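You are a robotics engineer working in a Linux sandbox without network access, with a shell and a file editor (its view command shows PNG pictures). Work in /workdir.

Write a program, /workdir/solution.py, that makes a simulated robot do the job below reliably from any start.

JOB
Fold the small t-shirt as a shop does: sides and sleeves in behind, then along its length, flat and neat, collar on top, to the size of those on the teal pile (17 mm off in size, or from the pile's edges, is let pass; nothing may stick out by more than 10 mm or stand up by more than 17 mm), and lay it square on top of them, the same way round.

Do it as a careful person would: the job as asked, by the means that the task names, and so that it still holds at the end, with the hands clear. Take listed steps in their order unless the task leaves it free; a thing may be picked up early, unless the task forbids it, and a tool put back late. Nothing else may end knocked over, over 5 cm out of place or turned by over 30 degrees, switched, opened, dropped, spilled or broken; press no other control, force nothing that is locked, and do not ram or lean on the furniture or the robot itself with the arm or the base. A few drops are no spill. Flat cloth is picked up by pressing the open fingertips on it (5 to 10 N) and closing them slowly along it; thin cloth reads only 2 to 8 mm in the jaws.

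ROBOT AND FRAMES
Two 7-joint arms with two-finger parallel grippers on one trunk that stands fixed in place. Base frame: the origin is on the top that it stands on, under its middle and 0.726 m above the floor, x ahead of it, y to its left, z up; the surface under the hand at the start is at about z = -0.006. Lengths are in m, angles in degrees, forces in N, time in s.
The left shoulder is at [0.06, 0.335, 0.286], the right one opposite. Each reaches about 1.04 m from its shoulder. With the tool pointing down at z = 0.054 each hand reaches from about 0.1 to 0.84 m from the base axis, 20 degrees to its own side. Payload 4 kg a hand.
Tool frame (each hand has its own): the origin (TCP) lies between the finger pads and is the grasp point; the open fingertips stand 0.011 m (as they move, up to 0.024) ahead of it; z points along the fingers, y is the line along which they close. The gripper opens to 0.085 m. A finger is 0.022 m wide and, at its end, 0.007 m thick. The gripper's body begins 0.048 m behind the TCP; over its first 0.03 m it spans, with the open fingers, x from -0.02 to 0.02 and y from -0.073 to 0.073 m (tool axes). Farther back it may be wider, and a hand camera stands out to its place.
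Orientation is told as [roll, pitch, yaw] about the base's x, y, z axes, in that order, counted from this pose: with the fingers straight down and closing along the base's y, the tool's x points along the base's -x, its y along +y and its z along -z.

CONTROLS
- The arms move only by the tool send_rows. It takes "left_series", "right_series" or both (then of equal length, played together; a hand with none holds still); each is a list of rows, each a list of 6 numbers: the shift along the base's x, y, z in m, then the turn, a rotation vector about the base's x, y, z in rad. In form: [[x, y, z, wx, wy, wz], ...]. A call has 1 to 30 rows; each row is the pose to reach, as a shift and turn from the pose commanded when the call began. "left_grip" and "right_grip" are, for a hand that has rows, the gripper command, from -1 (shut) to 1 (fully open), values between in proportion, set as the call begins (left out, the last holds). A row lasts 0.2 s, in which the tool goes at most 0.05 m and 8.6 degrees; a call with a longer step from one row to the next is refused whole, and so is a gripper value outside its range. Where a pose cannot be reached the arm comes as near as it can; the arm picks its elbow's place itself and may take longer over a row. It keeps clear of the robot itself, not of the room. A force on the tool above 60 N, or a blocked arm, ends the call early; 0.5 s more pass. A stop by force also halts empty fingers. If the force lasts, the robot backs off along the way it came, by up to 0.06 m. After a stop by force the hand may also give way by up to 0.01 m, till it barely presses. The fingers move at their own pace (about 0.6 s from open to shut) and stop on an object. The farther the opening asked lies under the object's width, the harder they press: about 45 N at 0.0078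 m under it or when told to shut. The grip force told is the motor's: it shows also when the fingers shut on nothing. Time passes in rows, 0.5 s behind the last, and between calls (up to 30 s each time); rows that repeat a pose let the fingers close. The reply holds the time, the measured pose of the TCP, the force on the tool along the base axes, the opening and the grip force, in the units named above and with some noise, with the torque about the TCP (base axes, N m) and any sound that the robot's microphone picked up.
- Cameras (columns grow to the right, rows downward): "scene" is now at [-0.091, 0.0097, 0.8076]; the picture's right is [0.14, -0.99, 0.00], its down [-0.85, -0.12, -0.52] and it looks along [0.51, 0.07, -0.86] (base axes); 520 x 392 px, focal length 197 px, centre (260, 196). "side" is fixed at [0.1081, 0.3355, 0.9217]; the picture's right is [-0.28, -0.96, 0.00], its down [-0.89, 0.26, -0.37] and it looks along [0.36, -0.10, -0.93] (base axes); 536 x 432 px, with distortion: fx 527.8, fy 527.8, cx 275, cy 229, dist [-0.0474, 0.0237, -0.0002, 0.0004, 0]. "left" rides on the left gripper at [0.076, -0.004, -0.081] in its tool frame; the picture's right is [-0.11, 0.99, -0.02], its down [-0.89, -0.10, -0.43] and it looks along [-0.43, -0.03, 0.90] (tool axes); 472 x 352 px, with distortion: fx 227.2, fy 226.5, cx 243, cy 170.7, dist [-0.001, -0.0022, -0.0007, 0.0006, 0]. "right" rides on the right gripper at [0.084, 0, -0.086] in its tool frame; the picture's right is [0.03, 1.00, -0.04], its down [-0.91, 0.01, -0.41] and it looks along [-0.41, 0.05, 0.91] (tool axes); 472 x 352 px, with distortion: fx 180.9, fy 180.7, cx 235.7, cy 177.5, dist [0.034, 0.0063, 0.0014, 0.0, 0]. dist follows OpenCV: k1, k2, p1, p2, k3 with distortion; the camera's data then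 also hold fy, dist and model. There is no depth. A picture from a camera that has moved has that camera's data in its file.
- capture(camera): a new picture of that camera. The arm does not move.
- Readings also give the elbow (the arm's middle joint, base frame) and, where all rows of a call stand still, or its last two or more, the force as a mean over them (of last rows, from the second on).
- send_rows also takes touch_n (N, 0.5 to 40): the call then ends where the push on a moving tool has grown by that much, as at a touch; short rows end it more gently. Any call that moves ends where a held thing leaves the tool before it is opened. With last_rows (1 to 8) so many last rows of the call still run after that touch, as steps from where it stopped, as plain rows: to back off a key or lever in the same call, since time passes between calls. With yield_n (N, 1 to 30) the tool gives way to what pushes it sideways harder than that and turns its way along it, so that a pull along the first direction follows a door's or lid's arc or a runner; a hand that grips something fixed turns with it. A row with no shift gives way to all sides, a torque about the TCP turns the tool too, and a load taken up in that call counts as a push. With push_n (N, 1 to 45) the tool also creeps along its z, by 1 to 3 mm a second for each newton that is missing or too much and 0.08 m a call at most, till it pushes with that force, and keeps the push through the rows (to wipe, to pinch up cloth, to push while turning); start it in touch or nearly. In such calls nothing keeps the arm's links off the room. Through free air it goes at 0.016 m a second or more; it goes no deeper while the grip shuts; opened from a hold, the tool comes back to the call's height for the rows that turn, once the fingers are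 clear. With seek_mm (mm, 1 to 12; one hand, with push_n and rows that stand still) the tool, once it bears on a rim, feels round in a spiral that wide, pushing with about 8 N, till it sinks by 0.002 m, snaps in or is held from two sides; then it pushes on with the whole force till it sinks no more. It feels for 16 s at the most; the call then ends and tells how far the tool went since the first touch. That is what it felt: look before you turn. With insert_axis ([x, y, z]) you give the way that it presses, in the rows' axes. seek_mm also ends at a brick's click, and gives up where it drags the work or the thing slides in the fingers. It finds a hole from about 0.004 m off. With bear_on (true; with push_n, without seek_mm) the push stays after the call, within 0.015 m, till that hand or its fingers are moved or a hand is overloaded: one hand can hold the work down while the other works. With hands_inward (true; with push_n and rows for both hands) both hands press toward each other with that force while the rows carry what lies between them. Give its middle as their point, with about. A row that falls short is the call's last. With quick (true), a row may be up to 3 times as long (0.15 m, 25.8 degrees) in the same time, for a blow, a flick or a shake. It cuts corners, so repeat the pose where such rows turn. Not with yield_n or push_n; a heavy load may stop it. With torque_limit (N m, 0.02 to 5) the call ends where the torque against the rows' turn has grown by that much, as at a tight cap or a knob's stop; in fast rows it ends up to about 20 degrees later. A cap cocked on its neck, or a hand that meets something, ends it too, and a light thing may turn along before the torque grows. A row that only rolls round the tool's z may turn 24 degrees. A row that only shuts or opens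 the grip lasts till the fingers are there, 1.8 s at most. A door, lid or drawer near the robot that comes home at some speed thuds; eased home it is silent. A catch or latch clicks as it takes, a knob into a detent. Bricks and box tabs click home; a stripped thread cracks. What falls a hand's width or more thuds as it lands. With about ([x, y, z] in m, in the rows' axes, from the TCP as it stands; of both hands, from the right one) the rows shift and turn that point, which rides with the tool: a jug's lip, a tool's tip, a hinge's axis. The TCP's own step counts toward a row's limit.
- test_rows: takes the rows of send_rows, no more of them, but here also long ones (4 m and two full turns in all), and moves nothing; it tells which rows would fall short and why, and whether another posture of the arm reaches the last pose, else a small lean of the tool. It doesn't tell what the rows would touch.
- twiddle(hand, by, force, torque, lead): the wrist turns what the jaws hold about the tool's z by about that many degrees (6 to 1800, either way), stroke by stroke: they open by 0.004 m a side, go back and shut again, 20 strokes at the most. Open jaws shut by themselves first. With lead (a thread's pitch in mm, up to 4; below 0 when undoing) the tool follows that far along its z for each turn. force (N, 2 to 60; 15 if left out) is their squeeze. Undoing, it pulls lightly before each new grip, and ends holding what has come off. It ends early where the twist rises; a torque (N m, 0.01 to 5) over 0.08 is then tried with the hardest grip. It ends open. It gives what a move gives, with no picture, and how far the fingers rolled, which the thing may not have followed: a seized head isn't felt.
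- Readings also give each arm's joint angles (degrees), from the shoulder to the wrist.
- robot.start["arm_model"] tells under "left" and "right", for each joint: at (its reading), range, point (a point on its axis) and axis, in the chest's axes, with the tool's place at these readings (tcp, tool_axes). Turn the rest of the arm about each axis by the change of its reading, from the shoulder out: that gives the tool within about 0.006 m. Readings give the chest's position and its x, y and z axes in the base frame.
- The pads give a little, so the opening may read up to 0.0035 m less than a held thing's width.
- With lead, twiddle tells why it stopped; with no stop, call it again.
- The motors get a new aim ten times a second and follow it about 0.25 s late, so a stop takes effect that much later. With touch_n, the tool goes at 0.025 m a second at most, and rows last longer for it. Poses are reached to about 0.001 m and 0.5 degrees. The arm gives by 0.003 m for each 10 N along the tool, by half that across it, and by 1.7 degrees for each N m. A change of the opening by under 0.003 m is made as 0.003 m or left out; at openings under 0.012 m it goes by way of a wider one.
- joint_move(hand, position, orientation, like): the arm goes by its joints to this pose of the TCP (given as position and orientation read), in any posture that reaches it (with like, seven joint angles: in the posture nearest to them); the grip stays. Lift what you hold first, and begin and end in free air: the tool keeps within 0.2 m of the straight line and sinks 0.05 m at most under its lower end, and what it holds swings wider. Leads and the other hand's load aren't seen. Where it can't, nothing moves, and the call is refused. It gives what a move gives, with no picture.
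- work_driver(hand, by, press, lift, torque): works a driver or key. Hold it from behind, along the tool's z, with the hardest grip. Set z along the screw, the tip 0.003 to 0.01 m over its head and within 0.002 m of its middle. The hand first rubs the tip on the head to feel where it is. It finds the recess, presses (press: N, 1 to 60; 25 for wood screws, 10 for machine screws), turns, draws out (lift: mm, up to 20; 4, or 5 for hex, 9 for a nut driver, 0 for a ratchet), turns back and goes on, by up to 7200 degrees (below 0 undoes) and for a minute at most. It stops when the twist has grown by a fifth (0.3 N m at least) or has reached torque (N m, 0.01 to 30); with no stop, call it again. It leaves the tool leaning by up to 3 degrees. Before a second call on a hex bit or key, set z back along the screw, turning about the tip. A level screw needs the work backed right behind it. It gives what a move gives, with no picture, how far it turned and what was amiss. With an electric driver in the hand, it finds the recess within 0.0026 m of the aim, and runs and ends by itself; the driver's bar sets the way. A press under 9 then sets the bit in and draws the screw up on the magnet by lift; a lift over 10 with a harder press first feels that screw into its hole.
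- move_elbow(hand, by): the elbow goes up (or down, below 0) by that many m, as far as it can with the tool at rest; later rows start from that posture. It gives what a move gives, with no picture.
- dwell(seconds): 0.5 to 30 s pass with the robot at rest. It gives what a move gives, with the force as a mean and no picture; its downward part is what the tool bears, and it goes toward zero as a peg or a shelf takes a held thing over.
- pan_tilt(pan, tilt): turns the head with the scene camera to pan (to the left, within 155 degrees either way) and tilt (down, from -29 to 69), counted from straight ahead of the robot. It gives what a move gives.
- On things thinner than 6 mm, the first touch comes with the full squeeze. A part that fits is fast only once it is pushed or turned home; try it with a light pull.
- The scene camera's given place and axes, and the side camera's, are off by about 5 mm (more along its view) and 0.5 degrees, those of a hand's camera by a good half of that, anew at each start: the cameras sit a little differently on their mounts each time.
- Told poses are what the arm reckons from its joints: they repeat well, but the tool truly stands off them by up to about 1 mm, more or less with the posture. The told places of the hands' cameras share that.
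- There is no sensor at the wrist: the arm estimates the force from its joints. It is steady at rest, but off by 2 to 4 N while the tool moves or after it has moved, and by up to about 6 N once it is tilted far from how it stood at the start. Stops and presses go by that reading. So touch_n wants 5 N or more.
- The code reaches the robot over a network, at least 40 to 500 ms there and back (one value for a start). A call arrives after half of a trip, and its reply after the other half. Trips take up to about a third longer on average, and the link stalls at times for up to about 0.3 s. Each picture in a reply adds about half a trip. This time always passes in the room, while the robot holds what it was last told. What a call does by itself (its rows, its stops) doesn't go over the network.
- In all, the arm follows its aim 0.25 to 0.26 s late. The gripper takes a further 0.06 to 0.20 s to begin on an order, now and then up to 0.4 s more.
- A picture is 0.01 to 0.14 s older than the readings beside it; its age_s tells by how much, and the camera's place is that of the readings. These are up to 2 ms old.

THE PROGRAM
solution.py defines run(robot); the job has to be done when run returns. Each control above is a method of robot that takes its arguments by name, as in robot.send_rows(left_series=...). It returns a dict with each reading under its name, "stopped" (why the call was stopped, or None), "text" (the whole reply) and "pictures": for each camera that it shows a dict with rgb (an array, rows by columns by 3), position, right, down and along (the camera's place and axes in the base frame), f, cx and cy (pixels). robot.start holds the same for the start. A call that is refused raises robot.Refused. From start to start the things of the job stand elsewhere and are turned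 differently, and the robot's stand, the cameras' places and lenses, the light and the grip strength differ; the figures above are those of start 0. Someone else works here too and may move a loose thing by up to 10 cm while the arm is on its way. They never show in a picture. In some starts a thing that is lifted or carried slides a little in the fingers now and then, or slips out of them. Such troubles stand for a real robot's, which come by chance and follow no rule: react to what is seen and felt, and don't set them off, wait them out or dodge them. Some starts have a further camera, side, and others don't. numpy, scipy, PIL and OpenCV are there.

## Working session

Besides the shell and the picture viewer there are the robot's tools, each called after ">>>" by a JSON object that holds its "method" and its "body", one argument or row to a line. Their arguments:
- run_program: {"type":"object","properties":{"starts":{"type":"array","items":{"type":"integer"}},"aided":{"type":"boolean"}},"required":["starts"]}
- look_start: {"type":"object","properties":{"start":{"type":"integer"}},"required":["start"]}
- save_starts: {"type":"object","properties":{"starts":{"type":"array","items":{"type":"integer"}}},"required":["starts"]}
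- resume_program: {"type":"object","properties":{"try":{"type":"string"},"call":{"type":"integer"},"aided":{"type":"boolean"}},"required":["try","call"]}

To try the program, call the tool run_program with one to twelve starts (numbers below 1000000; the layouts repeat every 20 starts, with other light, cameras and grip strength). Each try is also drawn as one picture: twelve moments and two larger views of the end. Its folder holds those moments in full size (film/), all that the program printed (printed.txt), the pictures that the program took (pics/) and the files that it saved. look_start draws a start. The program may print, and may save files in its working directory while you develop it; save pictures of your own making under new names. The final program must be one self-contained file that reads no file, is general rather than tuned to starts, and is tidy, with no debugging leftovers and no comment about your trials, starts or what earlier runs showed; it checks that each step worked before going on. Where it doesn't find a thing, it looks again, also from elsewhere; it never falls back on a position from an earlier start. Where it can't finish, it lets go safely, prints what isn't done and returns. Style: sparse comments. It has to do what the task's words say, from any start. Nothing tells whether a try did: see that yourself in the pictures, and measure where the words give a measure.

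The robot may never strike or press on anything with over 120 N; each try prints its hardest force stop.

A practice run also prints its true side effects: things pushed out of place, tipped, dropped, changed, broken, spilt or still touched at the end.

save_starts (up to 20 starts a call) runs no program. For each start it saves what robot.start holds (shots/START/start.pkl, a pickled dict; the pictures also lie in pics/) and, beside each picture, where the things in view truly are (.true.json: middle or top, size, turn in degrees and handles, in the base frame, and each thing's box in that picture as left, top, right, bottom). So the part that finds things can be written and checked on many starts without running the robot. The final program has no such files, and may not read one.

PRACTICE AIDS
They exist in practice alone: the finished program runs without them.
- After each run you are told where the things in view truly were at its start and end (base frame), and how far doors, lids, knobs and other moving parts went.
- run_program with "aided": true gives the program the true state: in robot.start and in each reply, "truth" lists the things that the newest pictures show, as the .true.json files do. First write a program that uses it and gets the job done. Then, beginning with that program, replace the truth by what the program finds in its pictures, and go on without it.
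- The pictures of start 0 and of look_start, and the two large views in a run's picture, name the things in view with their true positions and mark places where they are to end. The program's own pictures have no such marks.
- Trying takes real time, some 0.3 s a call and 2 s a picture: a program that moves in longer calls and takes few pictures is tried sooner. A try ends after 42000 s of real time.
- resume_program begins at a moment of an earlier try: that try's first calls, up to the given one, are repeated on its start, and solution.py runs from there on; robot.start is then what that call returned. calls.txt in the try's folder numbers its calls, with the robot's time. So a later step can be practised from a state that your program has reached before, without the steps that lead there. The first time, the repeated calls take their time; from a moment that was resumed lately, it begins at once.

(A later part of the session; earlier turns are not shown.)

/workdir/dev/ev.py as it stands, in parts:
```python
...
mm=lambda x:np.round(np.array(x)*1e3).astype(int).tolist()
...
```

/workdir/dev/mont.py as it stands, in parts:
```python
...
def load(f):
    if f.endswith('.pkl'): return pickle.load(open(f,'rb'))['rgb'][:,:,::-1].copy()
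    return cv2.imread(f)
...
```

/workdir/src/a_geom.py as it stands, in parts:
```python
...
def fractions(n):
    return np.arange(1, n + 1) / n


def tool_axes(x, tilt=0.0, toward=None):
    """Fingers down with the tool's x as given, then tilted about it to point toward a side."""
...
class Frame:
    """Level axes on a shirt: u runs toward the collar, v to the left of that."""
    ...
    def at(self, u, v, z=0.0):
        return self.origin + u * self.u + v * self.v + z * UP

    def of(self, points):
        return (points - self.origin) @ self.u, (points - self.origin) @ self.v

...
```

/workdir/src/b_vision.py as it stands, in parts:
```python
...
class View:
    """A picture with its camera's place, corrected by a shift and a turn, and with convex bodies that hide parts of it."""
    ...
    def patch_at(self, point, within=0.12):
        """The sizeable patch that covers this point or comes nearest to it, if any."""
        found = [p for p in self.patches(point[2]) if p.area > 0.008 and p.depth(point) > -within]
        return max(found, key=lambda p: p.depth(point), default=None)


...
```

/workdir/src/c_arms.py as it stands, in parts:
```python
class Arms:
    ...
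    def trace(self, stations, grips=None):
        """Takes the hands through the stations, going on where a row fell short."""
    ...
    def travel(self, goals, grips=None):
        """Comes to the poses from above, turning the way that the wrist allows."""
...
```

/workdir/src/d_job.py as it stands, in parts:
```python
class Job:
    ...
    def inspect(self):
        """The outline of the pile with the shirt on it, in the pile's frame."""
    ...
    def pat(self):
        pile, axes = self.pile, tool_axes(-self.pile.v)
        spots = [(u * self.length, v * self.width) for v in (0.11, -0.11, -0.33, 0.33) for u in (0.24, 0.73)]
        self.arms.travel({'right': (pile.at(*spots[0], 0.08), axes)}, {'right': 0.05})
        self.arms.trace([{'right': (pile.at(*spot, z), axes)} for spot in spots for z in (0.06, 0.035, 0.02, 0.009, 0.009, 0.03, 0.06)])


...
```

```bash
cd /workdir && cat src/c_arms.py src/z_dev.py build.sh; cat dev/ev.py dev/as.py
```

```text
class Arms:
    """Moves the fingertips. A pose is a pair: their place and the tool's axes."""

    def __init__(self, robot):
        self.robot = robot
        self.now = robot.start
        self.shut = set()
        chest = np.array(self.now['chest position'], float)
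        self.shoulder = {h: chest + self.now['arm_model'][h]['point'][1] for h in SIDE}

    def pose(self, hand):
        axes = Rot.from_euler('xyz', self.now[hand + '_orientation'], degrees=True).as_matrix() @ TOOL_DOWN
        return np.array(self.now[hand + '_position'], float) + TIP * axes[:, 2], axes

    def holds(self, hand):
        return hand in self.shut and self.now[hand + '_grip_width'] > 0.0007

    def bodies(self, hand):
        """The corners of the gripper's palm and fingers."""
        (tip, axes), half = self.pose(hand), self.now[hand + '_grip_width'] / 2
        end = -0.013 * (2 * half / OPEN) ** 2
        finger = [(0.009, half, end), (0.009, half + 0.008, end), (0.02, 0.078, end - 0.06), (0.02, 0.078, -0.09), (0.017, 0.7 * half, -0.08)]
        palm = [(0.02, 0.07, -0.08), (0.03, 0.07, -0.1), (0.02, -0.07, -0.08), (0.03, -0.07, -0.1)]
        return [tip + np.vstack([np.multiply(part, [x, y, 1]) for x in (-1, 1)]) @ axes.T for part, y in ((finger, 1), (finger, -1), (palm, 1))]

    def room(self, hand, points):
        """The distance from the other arm's column."""
        return np.linalg.norm((points - self.shoulder[OTHER[hand]])[..., :2], axis=-1)

    def reachable(self, hand, wrist):
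        """The nearest place that the wrist can take."""
        out = wrist - self.shoulder[hand]
        wrist = self.shoulder[hand] + unit(out) * np.clip(np.linalg.norm(out), *REACH)
        out = (wrist - self.shoulder[OTHER[hand]]) * [1, 1, 0]
        return wrist + unit(out) * max(0.21 - np.linalg.norm(out), 0)

    def leaned(self, poses):
        """The poses with the tools leaning as far as the arms need to get there and past each other."""
        poses = dict(poses)
        for _ in range(16):
            settled = True
            for hand, (tip, axes) in poses.items():
                wrist = wished = tip - HAND * axes[:, 2]
                if OTHER[hand] in poses:
                    other_tip, other_axes = poses[OTHER[hand]]
                    gap = wrist - other_tip + HAND * other_axes[:, 2]
                    wrist = wrist + unit(gap) * max(WRIST_GAP - np.linalg.norm(gap), 0) / 2
                wrist = self.reachable(hand, wrist)
                if np.linalg.norm(wrist - wished) > 1e-4:
                    settled = False
                    poses[hand] = tip, Rot.from_rotvec(np.cross(axes[:, 2], unit(tip - wrist))).as_matrix() @ axes
            if settled:
                break
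        return poses

    def abreast(self, course, half, leans):
        """Stations for two hands on one edge, from their middle, the way they face and the fingers' wished tilt that way."""
        lean, tilt = np.meshgrid(np.radians(np.arange(10, 75, 0.5)), np.radians(np.arange(-30, 80, 0.5)))
        parts = np.stack([np.sin(lean), np.cos(lean) * np.sin(tilt), np.cos(lean) * np.cos(tilt)], -1)
        stations = []
        for middle, facing, wish in course:
            edge, wish = np.cross(facing, UP), np.radians(wish)
            stations.append({})
            for hand, side in SIDE.items():
                fingers = parts @ np.array([side * edge, facing, -UP])
                tips = middle - side * half * edge - BEND * (parts[..., 1:] @ np.array([facing, -UP]) + UP)
                wrists = tips - HAND * fingers
                span, radius = (np.linalg.norm((wrists - self.shoulder[hand])[..., :n], axis=-1) for n in (3, 2))
                room = np.linalg.norm(np.maximum((wrists - self.shoulder[OTHER[hand]]) * [1, side, 0], 0), axis=-1)
                cameras = tips - 0.124 * fingers + 0.085 * (edge - side * parts[..., :1] * fingers) / np.cos(lean)[..., None]
                lack = np.maximum.reduce([span - REACH[1], REACH[0] + 0.01 - radius, 0.215 - room, 0.14 - self.room(hand, cameras), 0 * span])
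                best = np.unravel_index((1000 * lack + 3 * (lean - np.radians(leans[hand])) ** 2 + (tilt - wish) ** 2).argmin(), lean.shape)
                stations[-1][hand] = tips[best], pointing(fingers[best], edge)
                wish = min(wish, (wish + tilt[best]) / 2)
        return stations

    def send(self, rows, grips=None, **options):
        for hand, series in rows.items():
            options[hand + '_series'] = [[float(x) for x in row] for row in series]
        for hand, width in (grips or {}).items():
            options[hand + '_grip'] = float(np.clip(2 * width / OPEN - 1, -1, 1))
            (self.shut.discard if width else self.shut.add)(hand)
        self.now = self.robot.send_rows(**options)
        return self.now['stopped']

    def grip(self, widths):
        self.send({h: [np.zeros(6)] for h in widths}, widths)

    def steps(self, stations):
        """The way from here through these stations, each a pose per hand, in steps that fit in a row."""
        steps = [{h: self.pose(h) for h in stations[0]}]
        for station in stations:
            start = steps[-1]
            legs = {h: (tip - start[h][0], Rot.from_matrix(axes @ start[h][1].T).as_rotvec()) for h, (tip, axes) in station.items()}
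            n = int(max(max(np.linalg.norm(shift) / 0.046, np.linalg.norm(twist) / 0.146) for shift, twist in legs.values())) + 1
            steps += [{h: (start[h][0] + shift * t, Rot.from_rotvec(twist * t).as_matrix() @ start[h][1]) for h, (shift, twist) in legs.items()}
                      for t in fractions(n)]
        return steps[1:]

    def gaps(self, stations):
        """How far the hands are from each station."""
        here = {h: self.pose(h) for h in stations[0]}
        return np.array([max(np.linalg.norm(tip - here[h][0]) + 0.05 * np.linalg.norm(axes - here[h][1]) for h, (tip, axes) in station.items())
                         for station in stations])

    def trace(self, stations, grips=None):
        """Takes the hands through the stations, going on where a row fell short."""
        held = [h for h in stations[0] if self.holds(h) and h not in (grips or {})]
        ahead, shortfalls = [self.leaned(station) for station in stations], 0
        while ahead:
            ahead, rows = self.steps(ahead), {}
            for hand in ahead[0]:
                start, start_axes = self.pose(hand)
                rows[hand] = [np.r_[tip - start - TIP * (axes - start_axes)[:, 2], Rot.from_matrix(axes @ start_axes.T).as_rotvec()]
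                              for tip, axes in (step[hand] for step in ahead[:30])]
            stopped = self.send(rows, grips)
            if not all(self.holds(h) for h in held):
                raise Slipped('the cloth slipped out of the fingers')
            if stopped:
                raise Blocked('a move was stopped: %s' % stopped)
            gaps = self.gaps(ahead[:30])
            short = gaps[-1] > 0.008
            ahead = ahead[gaps.argmin() + 1 if short else 30:]
            shortfalls += short
            if shortfalls > 10 or gaps.min() > (0.08 if ahead else 0.02):
                raise Blocked('an arm cannot get there')

    def heading(self, hand, tip, axes):
        """The tool's yaw, counted so that the last joint stays off its stops, and that joint's turn."""
        q = Rot.from_matrix(axes @ TOOL_DOWN.T).as_quat()
        arm = bearing(tip - HAND * axes[:, 2] - self.shoulder[hand])
        bias = 30 * SIDE[hand]
        wound = (np.degrees(2 * np.arctan2(q[2], q[3])) - arm - bias) % 360 - 180 + bias
        return arm + wound + 180, wound

    def aloft(self, hand, tip, axes):
        """The pose raised clear of things that stand about. A hand that reaches across stays low, under the other arm."""
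        return np.r_[tip[:2], max(tip[2], CLEAR * SIDE[hand] * np.sign(tip[1]))], axes

    def travel(self, goals, grips=None):
        """Comes to the poses from above, turning the way that the wrist allows."""
        legs, n = {}, 1
        above = self.leaned({h: self.aloft(h, *goal) for h, goal in goals.items()})
        if any(self.flipped(h) for h in goals):
            for hand in sorted(goals):
                self.settle(hand, *above[hand])
        for hand in goals:
            ends = self.pose(hand), above[hand]
            (yaw0, wound), (yaw1, _) = (self.heading(hand, *end) for end in ends)
            joint = -SIDE[hand] * self.now[hand + '_joint angles'][6]
            yaw0 += 360 * round((joint - wound) / 360)
            a, b = legs[hand] = [np.r_[tip, np.radians(yaw), Rot.from_matrix(axes @ (turn(UP, yaw) @ TOOL_DOWN).T).as_rotvec()]
                                 for (tip, axes), yaw in zip(ends, (yaw0, yaw1))]
            n = max(n, int(max(np.linalg.norm((b - a)[:3]) / 0.045, np.linalg.norm((b - a)[3:]) / 0.135)) + 1)

        def between(a, b, t):
            x = a + (b - a) * t
            return x[:3], Rot.from_rotvec(x[4:]).as_matrix() @ turn(UP, np.degrees(x[3])) @ TOOL_DOWN

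        self.trace([{h: between(*leg, t) for h, leg in legs.items()} for t in fractions(n)] + [goals], grips)

    def settle(self, hand, tip, axes):
        """Goes to a pose by the joints, with the elbow up and a little outward."""
        side, out = SIDE[hand], tip - HAND * axes[:, 2] - self.shoulder[hand]
        span, upper, lower = np.linalg.norm(out), 0.421, 0.314
        slope, raised, elbow = np.degrees(np.arccos(np.clip([out[2] / span, (upper ** 2 + span ** 2 - lower ** 2) / (2 * upper * span),
                                                             (span ** 2 - upper ** 2 - lower ** 2) / (2 * upper * lower)], -1, 1)))
        like = [-side * bearing(out) - 14, slope - raised, -22, elbow, 10, 180 - slope + raised - elbow, -side * self.heading(hand, tip, axes)[1]]
        try:
            self.now = self.robot.joint_move(hand=hand, position=(tip - TIP * axes[:, 2]).tolist(), like=[float(q) for q in like],
                                             orientation=Rot.from_matrix(axes @ TOOL_DOWN.T).as_euler('xyz', degrees=True).tolist())
        except self.robot.Refused:
            self.now = self.robot.move_elbow(hand=hand, by=0.1)

    def flipped(self, hand):
        joints = self.now[hand + '_joint angles']
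        return joints[5] < 10 or abs(joints[4]) > 100

    def spread_elbows(self):
        """Swings back an elbow that has drifted."""
        for hand in SIDE:
            if not -50 < self.now[hand + '_joint angles'][2] < 0:
                self.settle(hand, *self.pose(hand))

    def feel_height(self, hand, point, x):
        self.travel({hand: (np.r_[point[:2], 0.022], tool_axes(x))}, {hand: 0.02})
        for _ in range(5):
            before = self.pose(hand)[0][2]
            stopped = self.send({hand: [[0, 0, -min(0.045 * t, before + 0.025), 0, 0, 0] for t in fractions(30)]}, touch_n=6.0)
            height = self.pose(hand)[0][2]
            if stopped and before - height < 0.0007:
                self.rise([hand], 0.04)
                return height
        raise GiveUp('the mat was not felt')

    def rise(self, hands, by):
        self.trace([{h: (self.pose(h)[0] + by * UP, self.pose(h)[1]) for h in hands}])

    def let_go(self, ways, width, wipe):
        """Opens a little and strokes the pinched edge out flat, as far as there is room, before rising."""
        self.grip({h: width for h in ways})
        here = {h: self.pose(h) for h in ways}

        def stroke(*steps):
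            self.trace([{h: (tip + ways[h] * wipe * t + z * UP, axes) for h, (tip, axes) in here.items()} for t, z in steps])

        try:
            stroke((0.3, 0), (0.65, 0.002), (1, 0.008), (1, 0.04), (1, 0.08))
        except Blocked:
            stroke((0, 0.04), (-2, 0.08))

    def carry(self, *legs, turn_back_before):
        """Traces lists of stations with cloth in hand. After an early slip, lays it back and returns False."""
        try:
            for leg in legs:
                self.trace(leg)
        except Slipped:
            stations = sum(legs, [])
            k = self.gaps(stations).argmin()
            early = k < turn_back_before * len(stations)
            self.shut.clear()
            self.trace(stations[k::-1] if early else stations[k:])
            return not early
        return True

    def withdraw(self, floor):
        """Brings what the fingers hold down to a height, opens them and lifts the hands clear."""
        held = [h for h in SIDE if self.holds(h)]
        if held:
            with suppress(GiveUp, self.robot.Refused):
                self.rise(held, min(floor - min(self.pose(h)[0][2] for h in held), 0))
        self.grip({h: 0.04 for h in SIDE})
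        for hand in SIDE:
            with suppress(GiveUp, self.robot.Refused):
                self.rise([hand], max(floor + 0.1 - self.pose(hand)[0][2], 0))


class Pinch:
    """A grasp across an edge: one finger holds the cloth down while the other sweeps the edge up to it."""

    def __init__(self, point, outward, x, inside, outside=0.010, tilt=12, thick=0.002):
        self.point, self.outward, self.x = point, outward, x
        self.inside, self.tilt, self.thick = inside, tilt, thick
        self.opening = inside + outside
        self.axes = tool_axes(x, tilt, -outward)

    def pose(self, opening, z):
        slant = -self.axes[:, 2] @ self.outward
        corner = abs(self.axes[2, 1]) * (opening / 2 + 0.007) + abs(self.axes[2, 0]) * 0.011
        cloth = max(0, self.thick - max(slant, 0) * (opening + 0.007)) / 2
        across = opening / 2 * np.sqrt(1 - slant ** 2) - self.inside
        return self.point + self.outward * across + UP * (z + corner + cloth), self.axes



# ---- dev harness ----
import os, re, pickle, traceback, sys
def say(*a):
    with open('log.txt', 'a') as f: print(*a, file=f)
class Spy:
    def __init__(s, r): s.r = r; s.start = r.start; s.Refused = r.Refused; s.n = 0; s.job = None
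    def __getattr__(s, name):
        def f(**k):
            r = getattr(s.r, name)(**k); s.n += 1; s.last = r
            tag = '/'.join(x.name for x in traceback.extract_stack()[:-1] if x.filename == Job.work.__code__.co_filename and x.name not in ('run', 'work', '<lambda>', 'send', 'snap', 'plain_run', 'f'))
            if name == 'capture':
                pickle.dump((r['pictures'][k['camera']], s.job.correction, r.get('truth'), tag), open(f'c{s.n:03d}.pkl', 'wb'))
                t = [o for o in r.get('truth') or [] if o['name'] == 'small t-shirt']
                say(f"[{s.n}] SNAP {k['camera']} {tag}", *([t[0]['centre'], t[0]['top_z']] if t else []))
                return r
            odd = [l for l in r['text'].split('\n') if not l.startswith(('left_', 'right_', 'chest', 'head', 'clock', 'left joints', 'right joints', 'pictures'))]
            if odd and 'touch_n' not in k: say('NOTE', s.n, tag, odd)
            for h in SIDE:
                if h + '_series' in k or k.get('hand') == h:
                    say(f"[{s.n}] t={r['clock']:.1f} {tag} {h[0]} p={r[h+'_position']} o={r[h+'_orientation']} F={r[h+'_contact_force']} w={r[h+'_grip_width']} g={r[h+'_grasp_force']} q={np.round(r[h+'_joint angles']).astype(int).tolist()} {(r['stopped'] or '')[:30]}")
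            return r
        return f
def run(robot):
    s = int(re.search(r'start(\d+)', os.getcwd()).group(1)); var = VARIANTS.get(s, {}); globals().update(var); say('VAR', var)
    spy = Spy(robot)
    if 'FROM' in var: spy.start = pickle.load(open('/workdir/runs/%s/start.pk' % var['FROM'], 'rb'))
    job = spy.job = Job(spy); pickle.dump(spy.start, open('start.pk', 'wb'))
    if 'FROM' in var:
        def rich(v): return Frame(*v[1:]) if isinstance(v, tuple) and isinstance(v[0], str) else tuple(map(rich, v)) if isinstance(v, tuple) else v
        vars(job).update({k: rich(v) for k, v in pickle.load(open('/workdir/runs/%s/job.pk' % var['FROM'], 'rb')).items()})
        job.arms.now = robot.dwell(seconds=0.5); job.left_to_do = ['x']; job.work = lambda: exec(var['DO'], globals(), {'job': job})
    if 'HOOK' in var: globals()[var['HOOK']](job, spy)
    try:
        try: job.work()
        except GiveUp as e:
            if len(job.left_to_do) > 1: raise
            print('INSPECT', e)
        x = job.arms.pose('right')[1][:, 0]; x = unit(x * [1, 1, 0])
        for d in ([0.06, 0, 0], [0, 0.06, 0]): job.look_down(job.pile.at(job.length / 2, 0) + d, 0.27, x)
    except Exception as e:
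        say(traceback.format_exc()); print('FAILED', job.left_to_do[:1], repr(e)[:100])
    def plain(v): return ('F', v.origin, v.u) if isinstance(v, Frame) else tuple(map(plain, v)) if isinstance(v, tuple) else v
    pickle.dump({k: plain(v) for k, v in vars(job).items() if k in ('correction', 'mat', 'pile', 'width', 'length', 'shirt', 'collar', 'bundle')}, open('job.pk', 'wb'))
cd /workdir; cat src/a_geom.py src/b_vision.py src/c_arms.py src/d_job.py > solution.py
[ "$1" = final ] || cat src/z_dev.py src/variants.py >> solution.py
python3 dev/names.py
import pickle,glob,sys,re
exec(open('/workdir/src/a_geom.py').read()+open('/workdir/src/b_vision.py').read())
from scipy.ndimage import median_filter
np.set_printoptions(precision=0,suppress=True,linewidth=220)
RES=.0014
def grid(f,ur,z,vr=.12,res=RES):
    u,v=np.meshgrid(np.arange(ur[1],ur[0],-res),np.arange(vr,-vr,-res),indexing='ij'); return f.at(u[...,None],v[...,None],z),u,v
def warp(view,P,im=None):
    uv=view.pixels(P).astype(np.float32); return cv2.remap(view.picture['rgb'] if im is None else im,uv[...,0],uv[...,1],cv2.INTER_LINEAR)
def sweep(views,f,ur):
    gs=[]
    for v in views:
        g=np.log(v.picture['rgb'].astype(np.float32).sum(2)+30); g=cv2.GaussianBlur(g,(0,0),.7)-cv2.GaussianBlur(g,(0,0),3); gs.append(np.tanh(g/.04))
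    zs=np.arange(-.01,.065,.001); C=[]
    for z in zs:
        P=grid(f,ur,z)[0]; w=[warp(v,P,g) for v,g in zip(views,gs)]; C.append(cv2.GaussianBlur(np.var(w,0)/1,(0,0),3.5)/(cv2.GaussianBlur(np.mean(np.square(w),0),(0,0),3.5)+1e-3))
    return median_filter(zs[np.argmin(C,0)],7),np.min(C,0)
mm=lambda x:np.round(np.array(x)*1e3).astype(int).tolist()
cols=[]
for d in sorted(sum([glob.glob(f'/workdir/runs/{r}_start*') for r in sys.argv[1].split(',')],[]),key=lambda x:int(x.split('start')[1])):
    J=pickle.load(open(d+'/job.pk','rb')); log=open(d+'/log.txt').read(); S=[pickle.load(open(f,'rb')) for f in sorted(glob.glob(d+'/c[0-9]*.pkl'))]
    print('==',d.split('start')[1],log.split('\n')[0][4:24],'T',re.findall(r't=(\d+)',log)[-1],'pinches',sum('pinch/unmoved' in s[3] for s in S))
    for l in log.split('\n'):
        if l.startswith('NOTE') and not re.search(r"\['stops so far[^']*'\]",l): print('   ',l.replace('approached as far as the arm can','')[:230])
    if 'shirt' not in J: continue
    F=lambda t:Frame(t[1],t[2]); sh=F(J['shirt']); V=lambda s:View(s[0],J['correction']); col=[]
    def last(tag):
        c=[s for s in S if tag in s[3]]; return c[-1] if c else None
    tz=[]
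    for tag,ur,z in (('fold_sides/survey',(-.03,.48),.008),('fold_length/find_bundle',(.19,.48),.014)):
        s=last(tag) if 'survey' not in tag else ([None]*2+[x for x in S if tag in x[3]])[-2]; P=grid(sh,ur,z)[0]; col.append(warp(V(s),P) if s else np.zeros(P.shape,np.uint8))
        if s and s[2]: tz+=[t['top_z']-J['mat'] for t in s[2] if t['name']=='small t-shirt']
    ur=(-.045,.26); pile=F(J['pile']); P,u,v=grid(pile,ur,.014)
    if 'Traceback' not in log:
        vs=[V(s) for s in S[-3:]]; im=warp(vs[0],P); H,c=sweep(vs,pile,ur)
        pp=V(last('find_pile')).patch_at(pile.at(.1,0,-.005)); a,b=pile.of(pp.edge[::10]) if pp and 'HOOK' not in log.split('\n')[0] else (np.array([0,.22]),np.array([-.09,.09]))
        hm=cv2.applyColorMap(np.clip(H/.05*255,0,255).astype(np.uint8),cv2.COLORMAP_TURBO)[...,::-1].copy()
        fp=vs[0].patch_at(pile.at(.1,0,.012)); fa,fb=pile.of(fp.outline)
        m=cv2.fillPoly(np.zeros(H.shape,np.uint8),[np.c_[(.12-fb)/RES,(ur[1]-fa)/RES].astype(np.int32)],1); hm[m==0]=0; inner=(cv2.erode(m,square(11))>0)&(c<.4)
        for x in(im,hm): x[np.clip(((ur[1]-a)/RES).round().astype(int),0,len(im)-1),np.clip(((.12-b)/RES).round().astype(int),0,im.shape[1]-1)]=(255,0,0) if x is im else 255
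        col+=[im,hm]; duck=fp.print_place()
        print('   pile',mm([J['width'],J['length'],pile.origin[2]-J['mat']]),'bundle',mm(J['bundle'][1:]),'tops',mm(tz),'over f/c/l/r',mm([a.min()-fa.min(),fa.max()-a.max(),fb.max()-b.max(),b.min()-fb.min()]),'duck',None if duck is None else mm(pile.of(duck)),'H50/98',mm(np.percentile(H[inner],[50,98])))
        for t in (S[-1][2] or []):
            if t['name']=='small t-shirt':
                C=np.array(pile.of(np.array(t['corners']))).T; C=C[np.argsort((C[:,0]>.1)*2+(C[:,1]<0))]
                print('   true c',mm(pile.of(np.array(t['centre']))),'corners',mm(C),'neck',mm(pile.of(np.array(t['neck']))),'hem',mm(np.array(pile.of(np.array(t['own_corners'][:2]))).T),'top/mean',mm([t['top_z']-pile.origin[2],t['centre'][2]-pile.origin[2]]),'pile c',[mm(pile.of(np.array(q['centre']))) for q in S[-1][2] if q['name']=='folded t-shirt'][:1])
    else: col+=[np.zeros(P.shape,np.uint8)]*2; print('   ',log.strip().split('\n')[-1])
    col=np.vstack(col); cv2.putText(col,d.split('start')[1],(3,18),0,.6,(255,255,0),2); cols.append(col)
cv2.imwrite('/workdir/a.png',np.hstack(cols)[:,:,::-1])
src=open('/workdir/dev/ev.py').read(); exec(src[:src.index('cols=[]')])
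rows=[]
for d in sorted(sum([glob.glob(f'/workdir/runs/{r}*') for r in sys.argv[1].split(',')],[])):
    J=pickle.load(open(d+'/job.pk','rb')); pile=Frame(*J['pile'][1:]); S=[pickle.load(open(f,'rb')) for f in sorted(glob.glob(d+'/c[0-9]*.pkl'))]; out=[]; row=[]
    def tr(s):
        t=[t for t in s[2] if t['name']=='small t-shirt'][0]; return mm(pile.of(np.array(t['neck'])))
    for k,s in enumerate([s for s in S if 'astray' in s[3]]):
        side=1-2*(k%2); V=View(s[0],s[1]*(k%2)); p=V.patch_at(pile.at(.7*J['length'],0,.01)); u,v=pile.of(p.edge); m=u>.92*J['length']; i=np.argmax(np.where(m,side*v,-1))
        out.append('%d@%d'%tuple(mm([side*v[i]-J['width']/2,u[i]]))+(' neck%s |'%tr(s) if k%2 else ''))
        im=s[0]['rgb'].copy(); box=np.array([pile.at(a,b*J['width']/2,-.005) for a,b in((0,1),(.205,1),(.205,-1),(0,-1))])
        cv2.polylines(im,[V.pixels(box).astype(np.int32)],True,(255,0,0),1); cv2.circle(im,tuple(V.pixels(p.edge[i]).astype(int).tolist()),5,(255,255,0),2); row.append(cv2.resize(im,None,fx=.7,fy=.7,interpolation=cv2.INTER_AREA))
    for s in [s for s in S if 'inspect' in s[3]]:
        u,v=pile.of(View(s[0],s[1]).patch_at(pile.at(.1,0,.014)).edge); out.append('I%s%s'%(mm([v.max()-J['width']/2,-v.min()-J['width']/2]),tr(s)))
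    fin=warp(View(s[0],s[1]),grid(pile,(-.045,.26),.014,.13)[0]); fin[::4,[int(.04/RES),int(.22/RES)]]=(255,0,0)
    print(d[14:],*out); rows.append(np.hstack((row+[row[0]*0]*4)[:4]+[cv2.resize(fin,(210,row[0].shape[0]))]))
cv2.imwrite('/workdir/b.png',np.vstack(rows)[:,:,::-1])
```

```bash
cd /workdir && ls runs | sed 's/_start.*//' | uniq -c | tail -12; python3 dev/as.py 029,032
```

```text
      8 021
      9 022
      1 023
      1 024
      8 025
      8 026
      1 027
      1 028
      8 029
      1 030
      1 031
      8 032
029_start50 14@213 6@200 neck[229, -4] | I[3, 11][217, -3] I[3, 9][217, -2]
029_start57 4@225 3@219 neck[240, -4] | I[3, 12][213, -2] I[3, 10][215, -2]
029_start60 10@220 -9@211 neck[235, 2] | I[8, -4][206, 3] I[8, -4][209, 4]
029_start63 -4@207 5@203 neck[231, -5] | I[6, 6][210, 3] I[8, 5][211, 3]
029_start75 -1@209 0@215 neck[231, -6] | I[12, 3][207, 6] I[12, 3][208, 7]
029_start76 21@218 -5@217 neck[233, 6] | 17@239 10@201 neck[235, -9] | I[4, 14][208, -9] I[3, 12][207, -8]
029_start81 7@221 -3@217 neck[231, 5] | I[11, 3][210, 4] I[13, 1][210, 7]
029_start85 5@202 9@204 neck[234, -6] | I[23, 4][209, -1] I[19, 5][213, -2] I[18, 4][212, -1]
032_start25 5@201 10@204 neck[234, -5] | I[9, 14][221, -9] I[9, 12][222, -8]
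032_start49 3@201 2@221 neck[240, -4] | I[5, 5][212, 2] I[5, 3][211, 3]
032_start52 8@203 -2@235 neck[244, -1] | I[1, 11][214, -5] I[1, 8][214, -3]
032_start53 -10@200 9@203 neck[232, -12] | I[2, 18][210, -16] I[3, 17][212, -15] I[3, 15][211, -14]
032_start54 17@237 -8@230 neck[241, 1] | 8@224 6@229 neck[237, -11] | I[0, 16][212, -9] I[-8, 29][210, -23] I[-8, 22][211, -18]
032_start62 4@201 -1@209 neck[228, 3] | I[7, 7][203, 3] I[7, 7][204, 4]
032_start79 7@207 1@206 neck[230, 0] | I[6, 7][208, 0] I[5, 6][210, 2]
032_start96 13@201 6@201 neck[240, -6] | I[6, 11][211, 0] I[6, 10][211, 1]
```

```bash
cd /workdir && python3 dev/ev.py 029; python3 dev/ev.py 032
```

```text
== 50 {} T 221 pinches 5
   pile [179, 218, 26] bundle [165, 209] tops [24, 35] over f/c/l/r [-3, 13, -1, 8] duck [95, 3] H50/98 [26, 39]
   true c [107, -1] corners [[9, 78], [7, -73], [216, 87], [208, -91]] neck [217, -2] hem [[188, 7], [199, -46]] top/mean [37, 16] pile c [[105, 0]]
== 57 {} T 230 pinches 5
   pile [180, 217, 26] bundle [169, 215] tops [27, 41] over f/c/l/r [2, 11, 2, 8] duck [89, -4] H50/98 [26, 34]
   true c [104, -3] corners [[11, 77], [7, -84], [208, 89], [210, -92]] neck [215, -2] hem [[211, 54], [202, -43]] top/mean [33, 16] pile c [[106, -2]]
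== 60 {} T 220 pinches 5
   pile [179, 219, 28] bundle [167, 216] tops [26, 37] over f/c/l/r [4, 3, 2, -3] duck [86, 4] H50/98 [27, 38]
   true c [98, 1] corners [[10, 80], [5, -79], [198, 93], [204, -77]] neck [209, 4] hem [[205, 31], [195, -9]] top/mean [35, 15] pile c [[105, 1]]
== 63 {} T 217 pinches 5
   pile [178, 217, 32] bundle [164, 211] tops [30, 37] over f/c/l/r [3, 7, 4, 6] duck [90, 6] H50/98 [26, 35]
   true c [103, 1] corners [[12, 82], [6, -72], [208, 90], [205, -88]] neck [211, 3] hem [[188, 25], [196, -37]] top/mean [31, 13] pile c [[107, 1]]
== 75 {} T 218 pinches 5
   pile [178, 217, 29] bundle [167, 213] tops [25, 34] over f/c/l/r [7, 3, 7, 3] duck [83, 8] H50/98 [25, 30]
   true c [98, 2] corners [[0, 77], [3, -79], [197, 98], [200, -84]] neck [208, 7] hem [[192, 36], [205, -29]] top/mean [29, 13] pile c [[107, 0]]
== 76 {} T 240 pinches 5
   pile [178, 216, 29] bundle [171, 224] tops [28, 34] over f/c/l/r [6, 10, 2, 10] duck [79, -2] H50/98 [27, 34]
   true c [100, -3] corners [[7, 82], [-4, -81], [212, 78], [192, -98]] neck [207, -8] hem [[216, 32], [200, -61]] top/mean [35, 14] pile c [[105, -1]]
== 81 {} T 222 pinches 5
   pile [179, 219, 28] bundle [172, 229] tops [28, 36] over f/c/l/r [8, 6, 6, 2] duck [86, 6] H50/98 [28, 33]
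   true c [100, 0] corners [[2, 71], [4, -81], [199, 98], [206, -83]] neck [210, 7] hem [[202, 37], [194, -24]] top/mean [30, 14] pile c [[106, 1]]
== 85 {} T 261 pinches 5
   pile [180, 219, 27] bundle [175, 219] tops [24, 42] over f/c/l/r [15, 4, 13, 5] duck [86, -1] H50/98 [25, 31]
   true c [95, 3] corners [[2, 78], [-1, -80], [202, 90], [204, -92]] neck [212, -1] hem [[184, 70], [191, -28]] top/mean [29, 12] pile c [[107, 1]]
== 25 {} T 243 pinches 5
   pile [179, 218, 29] bundle [173, 218] tops [24, 40] over f/c/l/r [6, 14, 6, 13] duck [97, -4] H50/98 [27, 33]
   true c [104, -3] corners [[7, 78], [7, -80], [216, 82], [209, -98]] neck [222, -8] hem [[199, 56], [198, -49]] top/mean [32, 14] pile c [[109, 0]]
== 49 {} T 226 pinches 5
   pile [179, 218, 30] bundle [172, 218] tops [27, 33] over f/c/l/r [5, 10, 0, 4] duck [85, 1] H50/98 [27, 34]
   true c [100, -3] corners [[6, 81], [5, -81], [201, 93], [206, -86]] neck [211, 3] hem [[205, 17], [208, -46]] top/mean [31, 14] pile c [[106, 1]]
== 52 {} T 216 pinches 5
   pile [181, 220, 26] bundle [173, 214] tops [28, 42] over f/c/l/r [4, 10, -4, 10] duck [85, -2] H50/98 [28, 34]
   true c [103, -5] corners [[7, 77], [4, -84], [205, 84], [207, -94]] neck [214, -3] hem [[210, 30], [206, -53]] top/mean [36, 17] pile c [[107, -1]]
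== 53 {} T 243 pinches 5
   pile [178, 217, 31] bundle [176, 228] tops [24, 32] over f/c/l/r [7, 10, -1, 16] duck [84, -6] H50/98 [27, 33]
   true c [100, -8] corners [[2, 73], [1, -85], [209, 76], [199, -99]] neck [211, -14] hem [[205, 35], [203, -53]] top/mean [32, 12] pile c [[108, 0]]
== 54 {} T 281 pinches 5
   pile [179, 218, 27] bundle [174, 219] tops [25, 36] over f/c/l/r [4, 9, -13, 24] duck [85, -7] H50/98 [25, 36]
   true c [101, -13] corners [[14, 79], [-2, -83], [208, 71], [198, -105]] neck [211, -18] hem [[209, -2], [199, -51]] top/mean [36, 14] pile c [[108, -6]]
== 62 {} T 201 pinches 5
   pile [179, 217, 31] bundle [174, 219] tops [26, 42] over f/c/l/r [6, 2, 5, 6] duck [80, 3] H50/98 [27, 35]
   true c [97, -2] corners [[5, 82], [-1, -79], [195, 94], [200, -87]] neck [204, 4] hem [[200, 21], [195, -38]] top/mean [32, 14] pile c [[105, -2]]
== 79 {} T 217 pinches 5
   pile [179, 218, 28] bundle [173, 218] tops [25, 36] over f/c/l/r [5, 6, 0, 7] duck [86, 2] H50/98 [26, 33]
   true c [98, -3] corners [[1, 74], [3, -82], [199, 92], [204, -88]] neck [210, 2] hem [[197, 25], [201, -38]] top/mean [32, 14] pile c [[107, 1]]
== 96 {} T 212 pinches 5
   pile [179, 218, 25] bundle [176, 220] tops [22, 32] over f/c/l/r [0, 9, 4, 8] duck [82, 4] H50/98 [25, 29]
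   true c [103, -2] corners [[10, 85], [2, -78], [204, 91], [199, -95]] neck [211, 1] hem [[214, 15], [211, -49]] top/mean [34, 16] pile c [[103, -1]]
```

```bash
cd /workdir && cat > dev/az.py <<'E'
src=open('/workdir/dev/ev.py').read(); exec(src[:src.index('cols=[]')])
np.set_printoptions(precision=1)
D=[]
for d in sorted(glob.glob('/workdir/runs/0[23]*_start*')):
    try: J=pickle.load(open(d+'/job.pk','rb')); pile=Frame(*J['pile'][1:])
    except Exception: continue
    if 'astray' not in open(d+'/log.txt').read(): continue
    S=[pickle.load(open(f,'rb')) for f in sorted(glob.glob(d+'/c[0-9]*.pkl'))]
    A=[s for s in S if 'astray' in s[3]]; I=[s for s in S if 'inspect' in s[3]]
    def tr(s):
        t=[t for t in s[2] if t['name']=='small t-shirt'][0]; C=np.array(pile.of(np.array(t['corners']))).T
        return pile.of(np.array(t['neck']))[1], C[C[:,0]>.1,1].mean()
    for k in range(0,len(A),2):
        V=[View(A[k][0]),View(A[k+1][0],A[k+1][1])]
        D.append((d[14:],J,pile,V,tr(A[k]),tr(I[0]) if I and k+2==len(A) else (np.nan,np.nan)))
        print(d[14:],[mm([*pile.of(v.place),v.place[2]-pile.origin[2]]) for v in V],np.array(D[-1][4]+D[-1][5])*1e3)
for z in (.01,.014,.018,.022):
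  for lo,hi in ((.92,2),(.85,2),(.85,1.0),(.75,.95)):
    E=[]
    for n,J,pile,V,t,f in D:
        o=[]
        for side,v_ in zip((1,-1),V):
            p=v_.patch_at(pile.at(.7*J['length'],0,z)); u,v=pile.of(p.edge); m=(u>lo*J['length'])&(u<hi*J['length']); o.append((side*v[m]).max(initial=0)-J['width']/2)
        E.append([(o[0]-o[1])/2,o[0]+o[1],*t,*f])
    E=np.array(E)*1e3; e=E[:,:1]-E[:,2:]
    print(z,lo,hi,'bias',np.nanmean(e,0),'sd',np.nanstd(e,0),'sum',np.percentile(E[:,1],[0,50,100]))
E
python3 dev/az.py
```

```text
027_start43 [[44, 40, 191], [35, -164, 145]] [-21.8 -19.6   nan   nan]
027_start43 [[48, 44, 193], [51, -163, 146]] [-6.6 -0.2 -5.  -7.4]
028_start65 [[124, 5, 178], [68, -156, 150]] [22.1 25.8  nan  nan]
028_start65 [[124, 4, 179], [60, -157, 150]] [ 8.  11.  15.  14.2]
029_start50 [[-9, 14, 159], [25, -151, 137]] [-4.3 -4.5 -2.8 -3.2]
029_start57 [[17, 10, 170], [79, -152, 153]] [-4.  -8.2 -1.9 -2.4]
029_start60 [[41, 24, 185], [41, -162, 145]] [1.9 2.3 3.  7.2]
029_start63 [[38, 41, 184], [41, -152, 145]] [-5.  -2.6  2.6  0.7]
029_start75 [[72, 51, 193], [49, -155, 145]] [-5.9 -1.1  6.3  7.1]
029_start76 [[2, 8, 166], [41, -161, 153]] [5.5 6.9 nan nan]
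029_start76 [[-3, 8, 160], [32, -162, 153]] [ -8.8  -4.5  -8.5 -10.4]
029_start81 [[46, 47, 195], [64, -175, 138]] [4.9 4.6 4.3 4.4]
029_start85 [[134, 6, 171], [69, -163, 154]] [-6.2 -6.4 -1.1 -0.6]
030_start85 [[135, 6, 174], [67, -161, 154]] [12.7 12.   nan  nan]
030_start85 [[132, 2, 176], [56, -163, 154]] [-1.1  3.8  6.8  2.5]
031_start57 [[17, 8, 171], [78, -151, 153]] [ 3.9 -3.1  1.9  1.2]
032_start25 [[123, 7, 174], [68, -169, 153]] [-5.2 -9.1 -9.3 -9.5]
032_start49 [[5, 10, 171], [44, -160, 140]] [-4.1 -7.7  1.6  1.7]
032_start52 [[16, 11, 172], [35, -163, 137]] [-1.5 -5.6 -5.  -6.2]
032_start53 [[14, 39, 183], [63, -175, 146]] [-12.   -7.3 -15.6 -13.6]
032_start54 [[16, 12, 176], [28, -155, 129]] [1.  1.8 nan nan]
032_start54 [[16, 14, 177], [19, -155, 128]] [-11.4 -14.9  -9.4 -10.8]
032_start62 [[14, 19, 171], [66, -156, 150]] [2.7 6.6 3.3 3.5]
032_start79 [[91, 10, 186], [56, -170, 156]] [ 0.3 -0.3  0.5  0.6]
032_start96 [[7, 10, 164], [44, -164, 150]] [-5.4 -5.3 -0.5 -1.2]
0.01 0.92 2 bias [5.2 4.7 2.7 3.1] sd [3.8 4.8 5.4 5.5] sum [-1.2  9.6 27.8]
0.01 0.85 2 bias [5.3 4.7 3.  3.4] sd [4.1 5.1 5.3 5.4] sum [-1.2 13.2 32.8]
0.01 0.85 1.0 bias [5.4 4.9 3.1 3.5] sd [4.4 5.6 5.5 5.6] sum [-1.2  9.9 32.8]
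0.01 0.75 0.95 bias [-3.1 -3.7 -5.2 -4.8] sd [7.  7.9 7.  7.3] sum [14.6 29.1 57.7]
0.014 0.92 2 bias [3.2 2.7 0.7 1.1] sd [3.9 4.9 5.4 5.5] sum [-0.7  9.1 26.7]
0.014 0.85 2 bias [3.5 2.9 1.  1.4] sd [3.5 4.6 5.2 5.3] sum [ 0.  12.3 28.4]
0.014 0.85 1.0 bias [3.5 2.9 1.  1.4] sd [3.5 4.7 5.2 5.3] sum [ 0.  12.3 28.4]
0.014 0.75 0.95 bias [-3.6 -4.2 -5.5 -5.1] sd [7.4 8.1 7.1 7.4] sum [10.2 27.4 56.1]
0.018 0.92 2 bias [ 1.4  0.8 -1.1 -0.6] sd [4.1 4.9 5.4 5.6] sum [-1.3  9.3 24.8]
0.018 0.85 2 bias [ 1.5  0.9 -1.  -0.6] sd [3.5 4.5 5.1 5.2] sum [ 1.2 11.7 27.5]
0.018 0.85 1.0 bias [ 1.5  0.9 -1.1 -0.6] sd [3.4 4.4 5.  5.1] sum [ 1.2 11.7 27.5]
0.018 0.75 0.95 bias [-4.  -4.6 -5.8 -5.3] sd [7.4 7.8 6.9 7.2] sum [ 9.3 24.5 53.7]
0.022 0.92 2 bias [-0.2 -0.8 -2.5 -2.1] sd [4.5 5.1 5.7 5.9] sum [-2.3  8.6 23.2]
0.022 0.85 2 bias [-0.5 -1.1 -3.  -2.6] sd [3.6 4.5 5.  5.1] sum [ 2.3 11.1 26.6]
0.022 0.85 1.0 bias [-0.5 -1.1 -3.  -2.6] sd [3.6 4.5 5.  5.1] sum [ 2.3 11.1 26.6]
0.022 0.75 0.95 bias [-4.2 -4.8 -6.  -5.6] sd [6.8 7.1 6.2 6.5] sum [ 5.3 20.5 46.4]
```

```bash
cd /workdir && for s in 53 54 25; do grep -n "tidy" runs/032_start$s/log.txt | cut -c1-150 | head -8; done; cat dev/sub.py; cat dev/ti.py
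```

```text
135:[90] t=180.0 tidy/travel/trace l p=[0.4195, 0.22, 0.2643] o=[0.1, -0.1, 120.1] F=[-2.0, -2.5, -1.4] w=0.0316 g=0.1 q=[-33, 28, -73, 100, 28, 74, 1
136:[91] t=182.7 tidy/inspect/look_down/look/travel/trace r p=[0.3162, -0.3536, 0.2482] o=[0.1, 11.3, 89.7] F=[-1.0, -1.3, -1.2] w=0.0847 g=0.0 q=[1, 
137:[92] SNAP right tidy/inspect/look_down/look [0.307, -0.42, 0.052] 0.074
138:[93] t=185.8 tidy/spread_elbows/settle l p=[0.4196, 0.22, 0.2648] o=[-0.2, -0.2, 120.2] F=[-1.0, -1.1, -0.6] w=0.0316 g=0.1 q=[-1, 13, -22, 101, 6
139:[94] t=187.7 tidy/tuck/travel/trace r p=[0.3232, -0.5492, 0.1191] o=[0.0, -0.1, 79.0] F=[-2.1, 0.2, -0.6] w=0.018 g=0.2 q=[-29, 21, 15, 122, -9, 3
140:[95] t=192.7 tidy/tuck/trace r p=[0.3599, -0.5554, 0.1191] o=[-0.2, 0.2, 78.1] F=[-0.5, -0.5, -1.2] w=0.018 g=0.0 q=[-25, 24, 15, 116, -10, 40, -5
141:[96] t=194.6 tidy/pat/travel/trace r p=[0.264, -0.3828, 0.1393] o=[0.1, 0.1, 78.5] F=[-1.5, -0.5, -0.7] w=0.05 g=0.0 q=[-5, 4, 11, 141, -1, 35, -8
142:[97] t=201.2 tidy/pat/trace r p=[0.3608, -0.4416, 0.0789] o=[0.0, 0.0, 78.9] F=[-0.2, -0.5, -0.6] w=0.05 g=0.0 q=[-14, 25, 9, 128, -8, 28, -72] 
137:[92] t=212.4 tidy/travel/trace l p=[0.4199, 0.2195, 0.2637] o=[-0.1, 0.2, 120.1] F=[0.5, -0.4, -0.1] w=0.0324 g=0.1 q=[-17, 17, -44, 100, 12, 68, 
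138:[93] t=215.5 tidy/inspect/look_down/look/travel/trace r p=[0.5207, -0.2442, 0.2372] o=[-0.1, 18.3, 90.0] F=[2.7, -1.3, -0.3] w=0.0852 g=0.2 q=[33,
139:[94] SNAP right tidy/inspect/look_down/look [0.51, -0.301, 0.047] 0.068
140:[95] t=218.1 tidy/spread_elbows/settle r p=[0.5208, -0.2439, 0.2369] o=[0.1, 18.3, 90.1] F=[1.2, -1.4, 0.1] w=0.0852 g=0.0 q=[15, 30, -10, 83, 22,
141:[96] t=220.1 tidy/tuck/travel/trace r p=[0.5799, -0.4144, 0.1103] o=[-0.2, 0.2, 101.3] F=[1.3, -0.3, 0.8] w=0.0176 g=0.0 q=[-18, 41, -14, 86, 12, 
142:[97] t=225.2 tidy/tuck/trace r p=[0.6154, -0.4068, 0.1106] o=[0.1, -0.3, 101.3] F=[1.7, -0.3, 0.1] w=0.0176 g=0.1 q=[-16, 46, -14, 77, 11, 59, -79
143:[98] t=227.4 tidy/pat/travel/trace r p=[0.4566, -0.2836, 0.1294] o=[-0.1, 0.1, 101.4] F=[1.5, 0.1, 1.2] w=0.0496 g=0.1 q=[-6, 27, -17, 110, 11, 44
144:[99] t=234.2 tidy/pat/trace r p=[0.5688, -0.3018, 0.0703] o=[0.2, 0.1, 101.4] F=[0.4, -0.7, 1.7] w=0.0496 g=0.0 q=[-6, 44, -15, 91, 14, 47, -93] 
133:[88] t=203.2 tidy/travel/trace l p=[0.4201, 0.2205, 0.2638] o=[0.0, 0.1, 120.1] F=[0.5, -0.4, -1.1] w=0.0324 g=0.1 q=[-35, 33, -81, 100, 34, 77, 7
134:[89] t=206.6 tidy/inspect/look_down/look/travel/trace r p=[0.3956, -0.3713, 0.2377] o=[0.0, 13.0, 90.2] F=[-0.4, 1.4, -0.1] w=0.0852 g=0.1 q=[-7, 
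135:[90] SNAP right tidy/inspect/look_down/look [0.394, -0.439, 0.047] 0.067
136:[91] t=210.7 tidy/spread_elbows/settle l p=[0.4202, 0.2191, 0.2641] o=[0.0, 0.0, 120.0] F=[0.5, 1.2, -1.9] w=0.0324 g=0.1 q=[-1, 14, -22, 101, 6, 
137:[92] t=214.5 tidy/tuck/travel/trace r p=[0.5223, -0.3851, 0.1143] o=[0.0, 0.1, 175.5] F=[-0.2, 1.8, 2.1] w=0.018 g=0.1 q=[-25, 37, -27, 98, 21, 50
138:[93] t=217.5 tidy/tuck/trace r p=[0.5224, -0.3847, 0.1144] o=[0.0, 0.0, 175.4] F=[-0.7, 1.5, -1.4] w=0.018 g=0.1 q=[-25, 37, -28, 98, 21, 50, -16]
139:[94] t=219.7 tidy/pat/travel/trace r p=[0.3662, -0.4886, 0.1336] o=[-0.2, -0.2, 175.9] F=[-0.3, 0.7, 0.6] w=0.0499 g=0.0 q=[-51, 23, -30, 119, 17,
140:[95] t=226.6 tidy/pat/trace r p=[0.4137, -0.3851, 0.0744] o=[0.2, -0.1, 175.5] F=[-0.8, -1.0, -0.6] w=0.0499 g=0.0 q=[-28, 31, -25, 121, 25, 33, -
def sub(p,*pairs):
    s=open(p).read()
    for a,b in pairs:
        assert a in s,a
        s=s.replace(a,b)
    open(p,'w').write(s)
src=open('/workdir/dev/ev.py').read(); exec(src[:src.index('cols=[]')])
rows=[]
for r in sys.argv[1:]:
    d='/workdir/runs/'+r; J=pickle.load(open(d+'/job.pk','rb')); pile=Frame(*J['pile'][1:]); S=[pickle.load(open(f,'rb')) for f in sorted(glob.glob(d+'/c[0-9]*.pkl'))]
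    for s in [s for s in S if 'inspect' in s[3]]:
        v=View(s[0],s[1]); u,w=pile.of(v.patch_at(pile.at(.1,0,FOLDED)).edge); t=[t for t in s[2] or [] if t['name']=='small t-shirt']
        print(r,mm([u.min(),u.max(),w.min(),w.max()]),*[mm(np.array(pile.of(np.array(x['corners']+x['own_corners'][:2]))).T) for x in t]); im=warp(v,grid(pile,(-.045,.26),FOLDED,.13)[0]); im[::4,[int((.13-.09)/RES),int((.13+.09)/RES)]]=(255,0,0); rows.append(im)
cv2.imwrite('/workdir/b.png',np.hstack(rows)[:,:,::-1])
```

```bash
cd /workdir && cp -r src src_032 && cat > src/variants.py <<'E'
def nudge(job, by, z, u=0.76, v=0.3, grip=0.035):
    pile, axes = job.pile, tool_axes(-job.pile.v); u *= job.length; v *= job.width * np.sign(by)
    job.arms.travel({'right': (pile.at(u, v - by, 0.08), axes)}, {'right': grip})
    job.arms.trace([{'right': (pile.at(u, v - by, h), axes)} for h in (0.05, 0.035, 0.025, 0.018, z, z)])
    job.arms.trace([{'right': (pile.at(u, v - by * (1 - t), z), axes)} for t in np.r_[fractions(5), 1]])
    job.arms.trace([{'right': (pile.at(u, v, h), axes)} for h in (0.02, 0.035, 0.07)])
def exp(job, by, z, **k):
    job.pile_as_seen = job.pile
    job.inspect(); nudge(job, by, z, **k); job.inspect(); job.pat(); job.inspect()
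VARIANTS = {53: {'FROM': '032_start53', 'DO': 'exp(job, 0.016, 0.010)'}, 54: {'FROM': '032_start54', 'DO': 'exp(job, 0.016, 0.014)'}, 25: {'FROM': '032_start25', 'DO': 'exp(job, 0.012, 0.006)'}}
E
sh build.sh
```

```text
undefined set() unused {'exp', '__getattr__', 'sys'}
```

>>> {"method": "resume_program", "body": {
  "try": "032_start53",
  "call": 93,
  "aided": true
}}

```text
start 53: the program ran to its end; ended at 218 s after 19 calls; force stops 0; side effects: none; picture: runs/033_start53/film.png
truly, at the start (base frame, m): small t-shirt middle [0.452, 0.011, 0.006], its own corners (two of the hem, then the upper outer ends) [[0.225, -0.162, 0.005], [0.216, 0.171, 0.006], [0.56, 0.266, 0.006], [0.574, -0.238, 0.006]], the middle of its top edge [0.655, 0.016, 0.005], 100% lying open; easter banner middle [0.457, 0.389, 0.073], turned -97.0 degrees; banner block middle [0.46, 0.417, 0.012], turned -97.0 degrees; plaster lamb middle [0.342, 0.423, 0.04], turned 167.0 degrees; dark red mat middle [0.458, 0.012, 0.002], turned -92.0 degrees; folded t-shirt middle [0.315, -0.413, 0.029]; folded t-shirt middle [0.32, -0.42, 0.009]; checked napkin middle [0.654, 0.481, 0.011], its own corners [[0.568, 0.606, 0.0], [0.555, 0.39, 0.0], [0.736, 0.346, 0.0], [0.746, 0.581, 0.0]], 48% lying open; square basket middle [0.423, 0.588, 0.015], turned -94.0 degrees
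truly, at the end (base frame, m): small t-shirt middle [0.307, -0.417, 0.048], its own corners (two of the hem, then the upper outer ends) [[0.419, -0.394, 0.042], [0.397, -0.487, 0.044], [0.363, -0.378, 0.042], [0.337, -0.486, 0.055]], the middle of its top edge [0.417, -0.441, 0.042], 27% lying open; folded t-shirt middle [0.315, -0.413, 0.027]; folded t-shirt middle [0.32, -0.42, 0.009]; easter banner middle [0.457, 0.389, 0.073], turned -97.0 degrees; banner block middle [0.46, 0.417, 0.012], turned -97.0 degrees; plaster lamb middle [0.342, 0.423, 0.04], turned 167.0 degrees; dark red mat middle [0.458, 0.012, 0.002], turned -92.0 degrees; checked napkin middle [0.654, 0.481, 0.011], its own corners [[0.568, 0.606, 0.0], [0.555, 0.39, 0.0], [0.736, 0.346, 0.0], [0.746, 0.581, 0.0]], 48% lying open; square basket middle [0.423, 0.588, 0.015], turned -94.0 degrees
```

>>> {"method": "resume_program", "body": {
  "try": "032_start54",
  "call": 95,
  "aided": true
}}

```text
start 54: the program ran to its end; ended at 254 s after 19 calls; force stops 0; side effects: none; picture: runs/034_start54/film.png
truly, at the start (base frame, m): small t-shirt middle [0.408, 0.099, 0.001], its own corners (two of the hem, then the upper outer ends) [[0.217, -0.114, 0.0], [0.146, 0.212, 0.001], [0.466, 0.37, 0.001], [0.574, -0.124, 0.001]], the middle of its top edge [0.606, 0.142, 0.0], 100% lying open; easter banner middle [0.346, 0.508, 0.067], turned -107.0 degrees; checked napkin middle [0.538, 0.62, 0.006], its own corners [[0.435, 0.731, -0.005], [0.454, 0.516, -0.005], [0.639, 0.498, -0.005], [0.614, 0.732, -0.005]], 48% lying open; banner block middle [0.353, 0.534, 0.006], turned -106.0 degrees; dark red mat middle [0.407, 0.132, -0.004], turned -85.0 degrees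; plaster lamb middle [0.227, 0.499, 0.034], turned -146.0 degrees; folded t-shirt middle [0.515, -0.292, 0.024]; square basket middle [0.263, 0.705, 0.009], turned -75.0 degrees; folded t-shirt middle [0.522, -0.296, 0.004]
truly, at the end (base frame, m): small t-shirt middle [0.509, -0.297, 0.041], its own corners (two of the hem, then the upper outer ends) [[0.605, -0.258, 0.036], [0.61, -0.309, 0.04], [0.539, -0.236, 0.037], [0.551, -0.35, 0.046]], the middle of its top edge [0.617, -0.27, 0.036], 26% lying open; folded t-shirt middle [0.514, -0.291, 0.02]; folded t-shirt middle [0.522, -0.296, 0.003]; dark red mat middle [0.407, 0.132, -0.004], turned -85.0 degrees; easter banner middle [0.346, 0.508, 0.067], turned -107.0 degrees; banner block middle [0.353, 0.534, 0.006], turned -106.0 degrees; plaster lamb middle [0.227, 0.499, 0.034], turned -146.0 degrees
```

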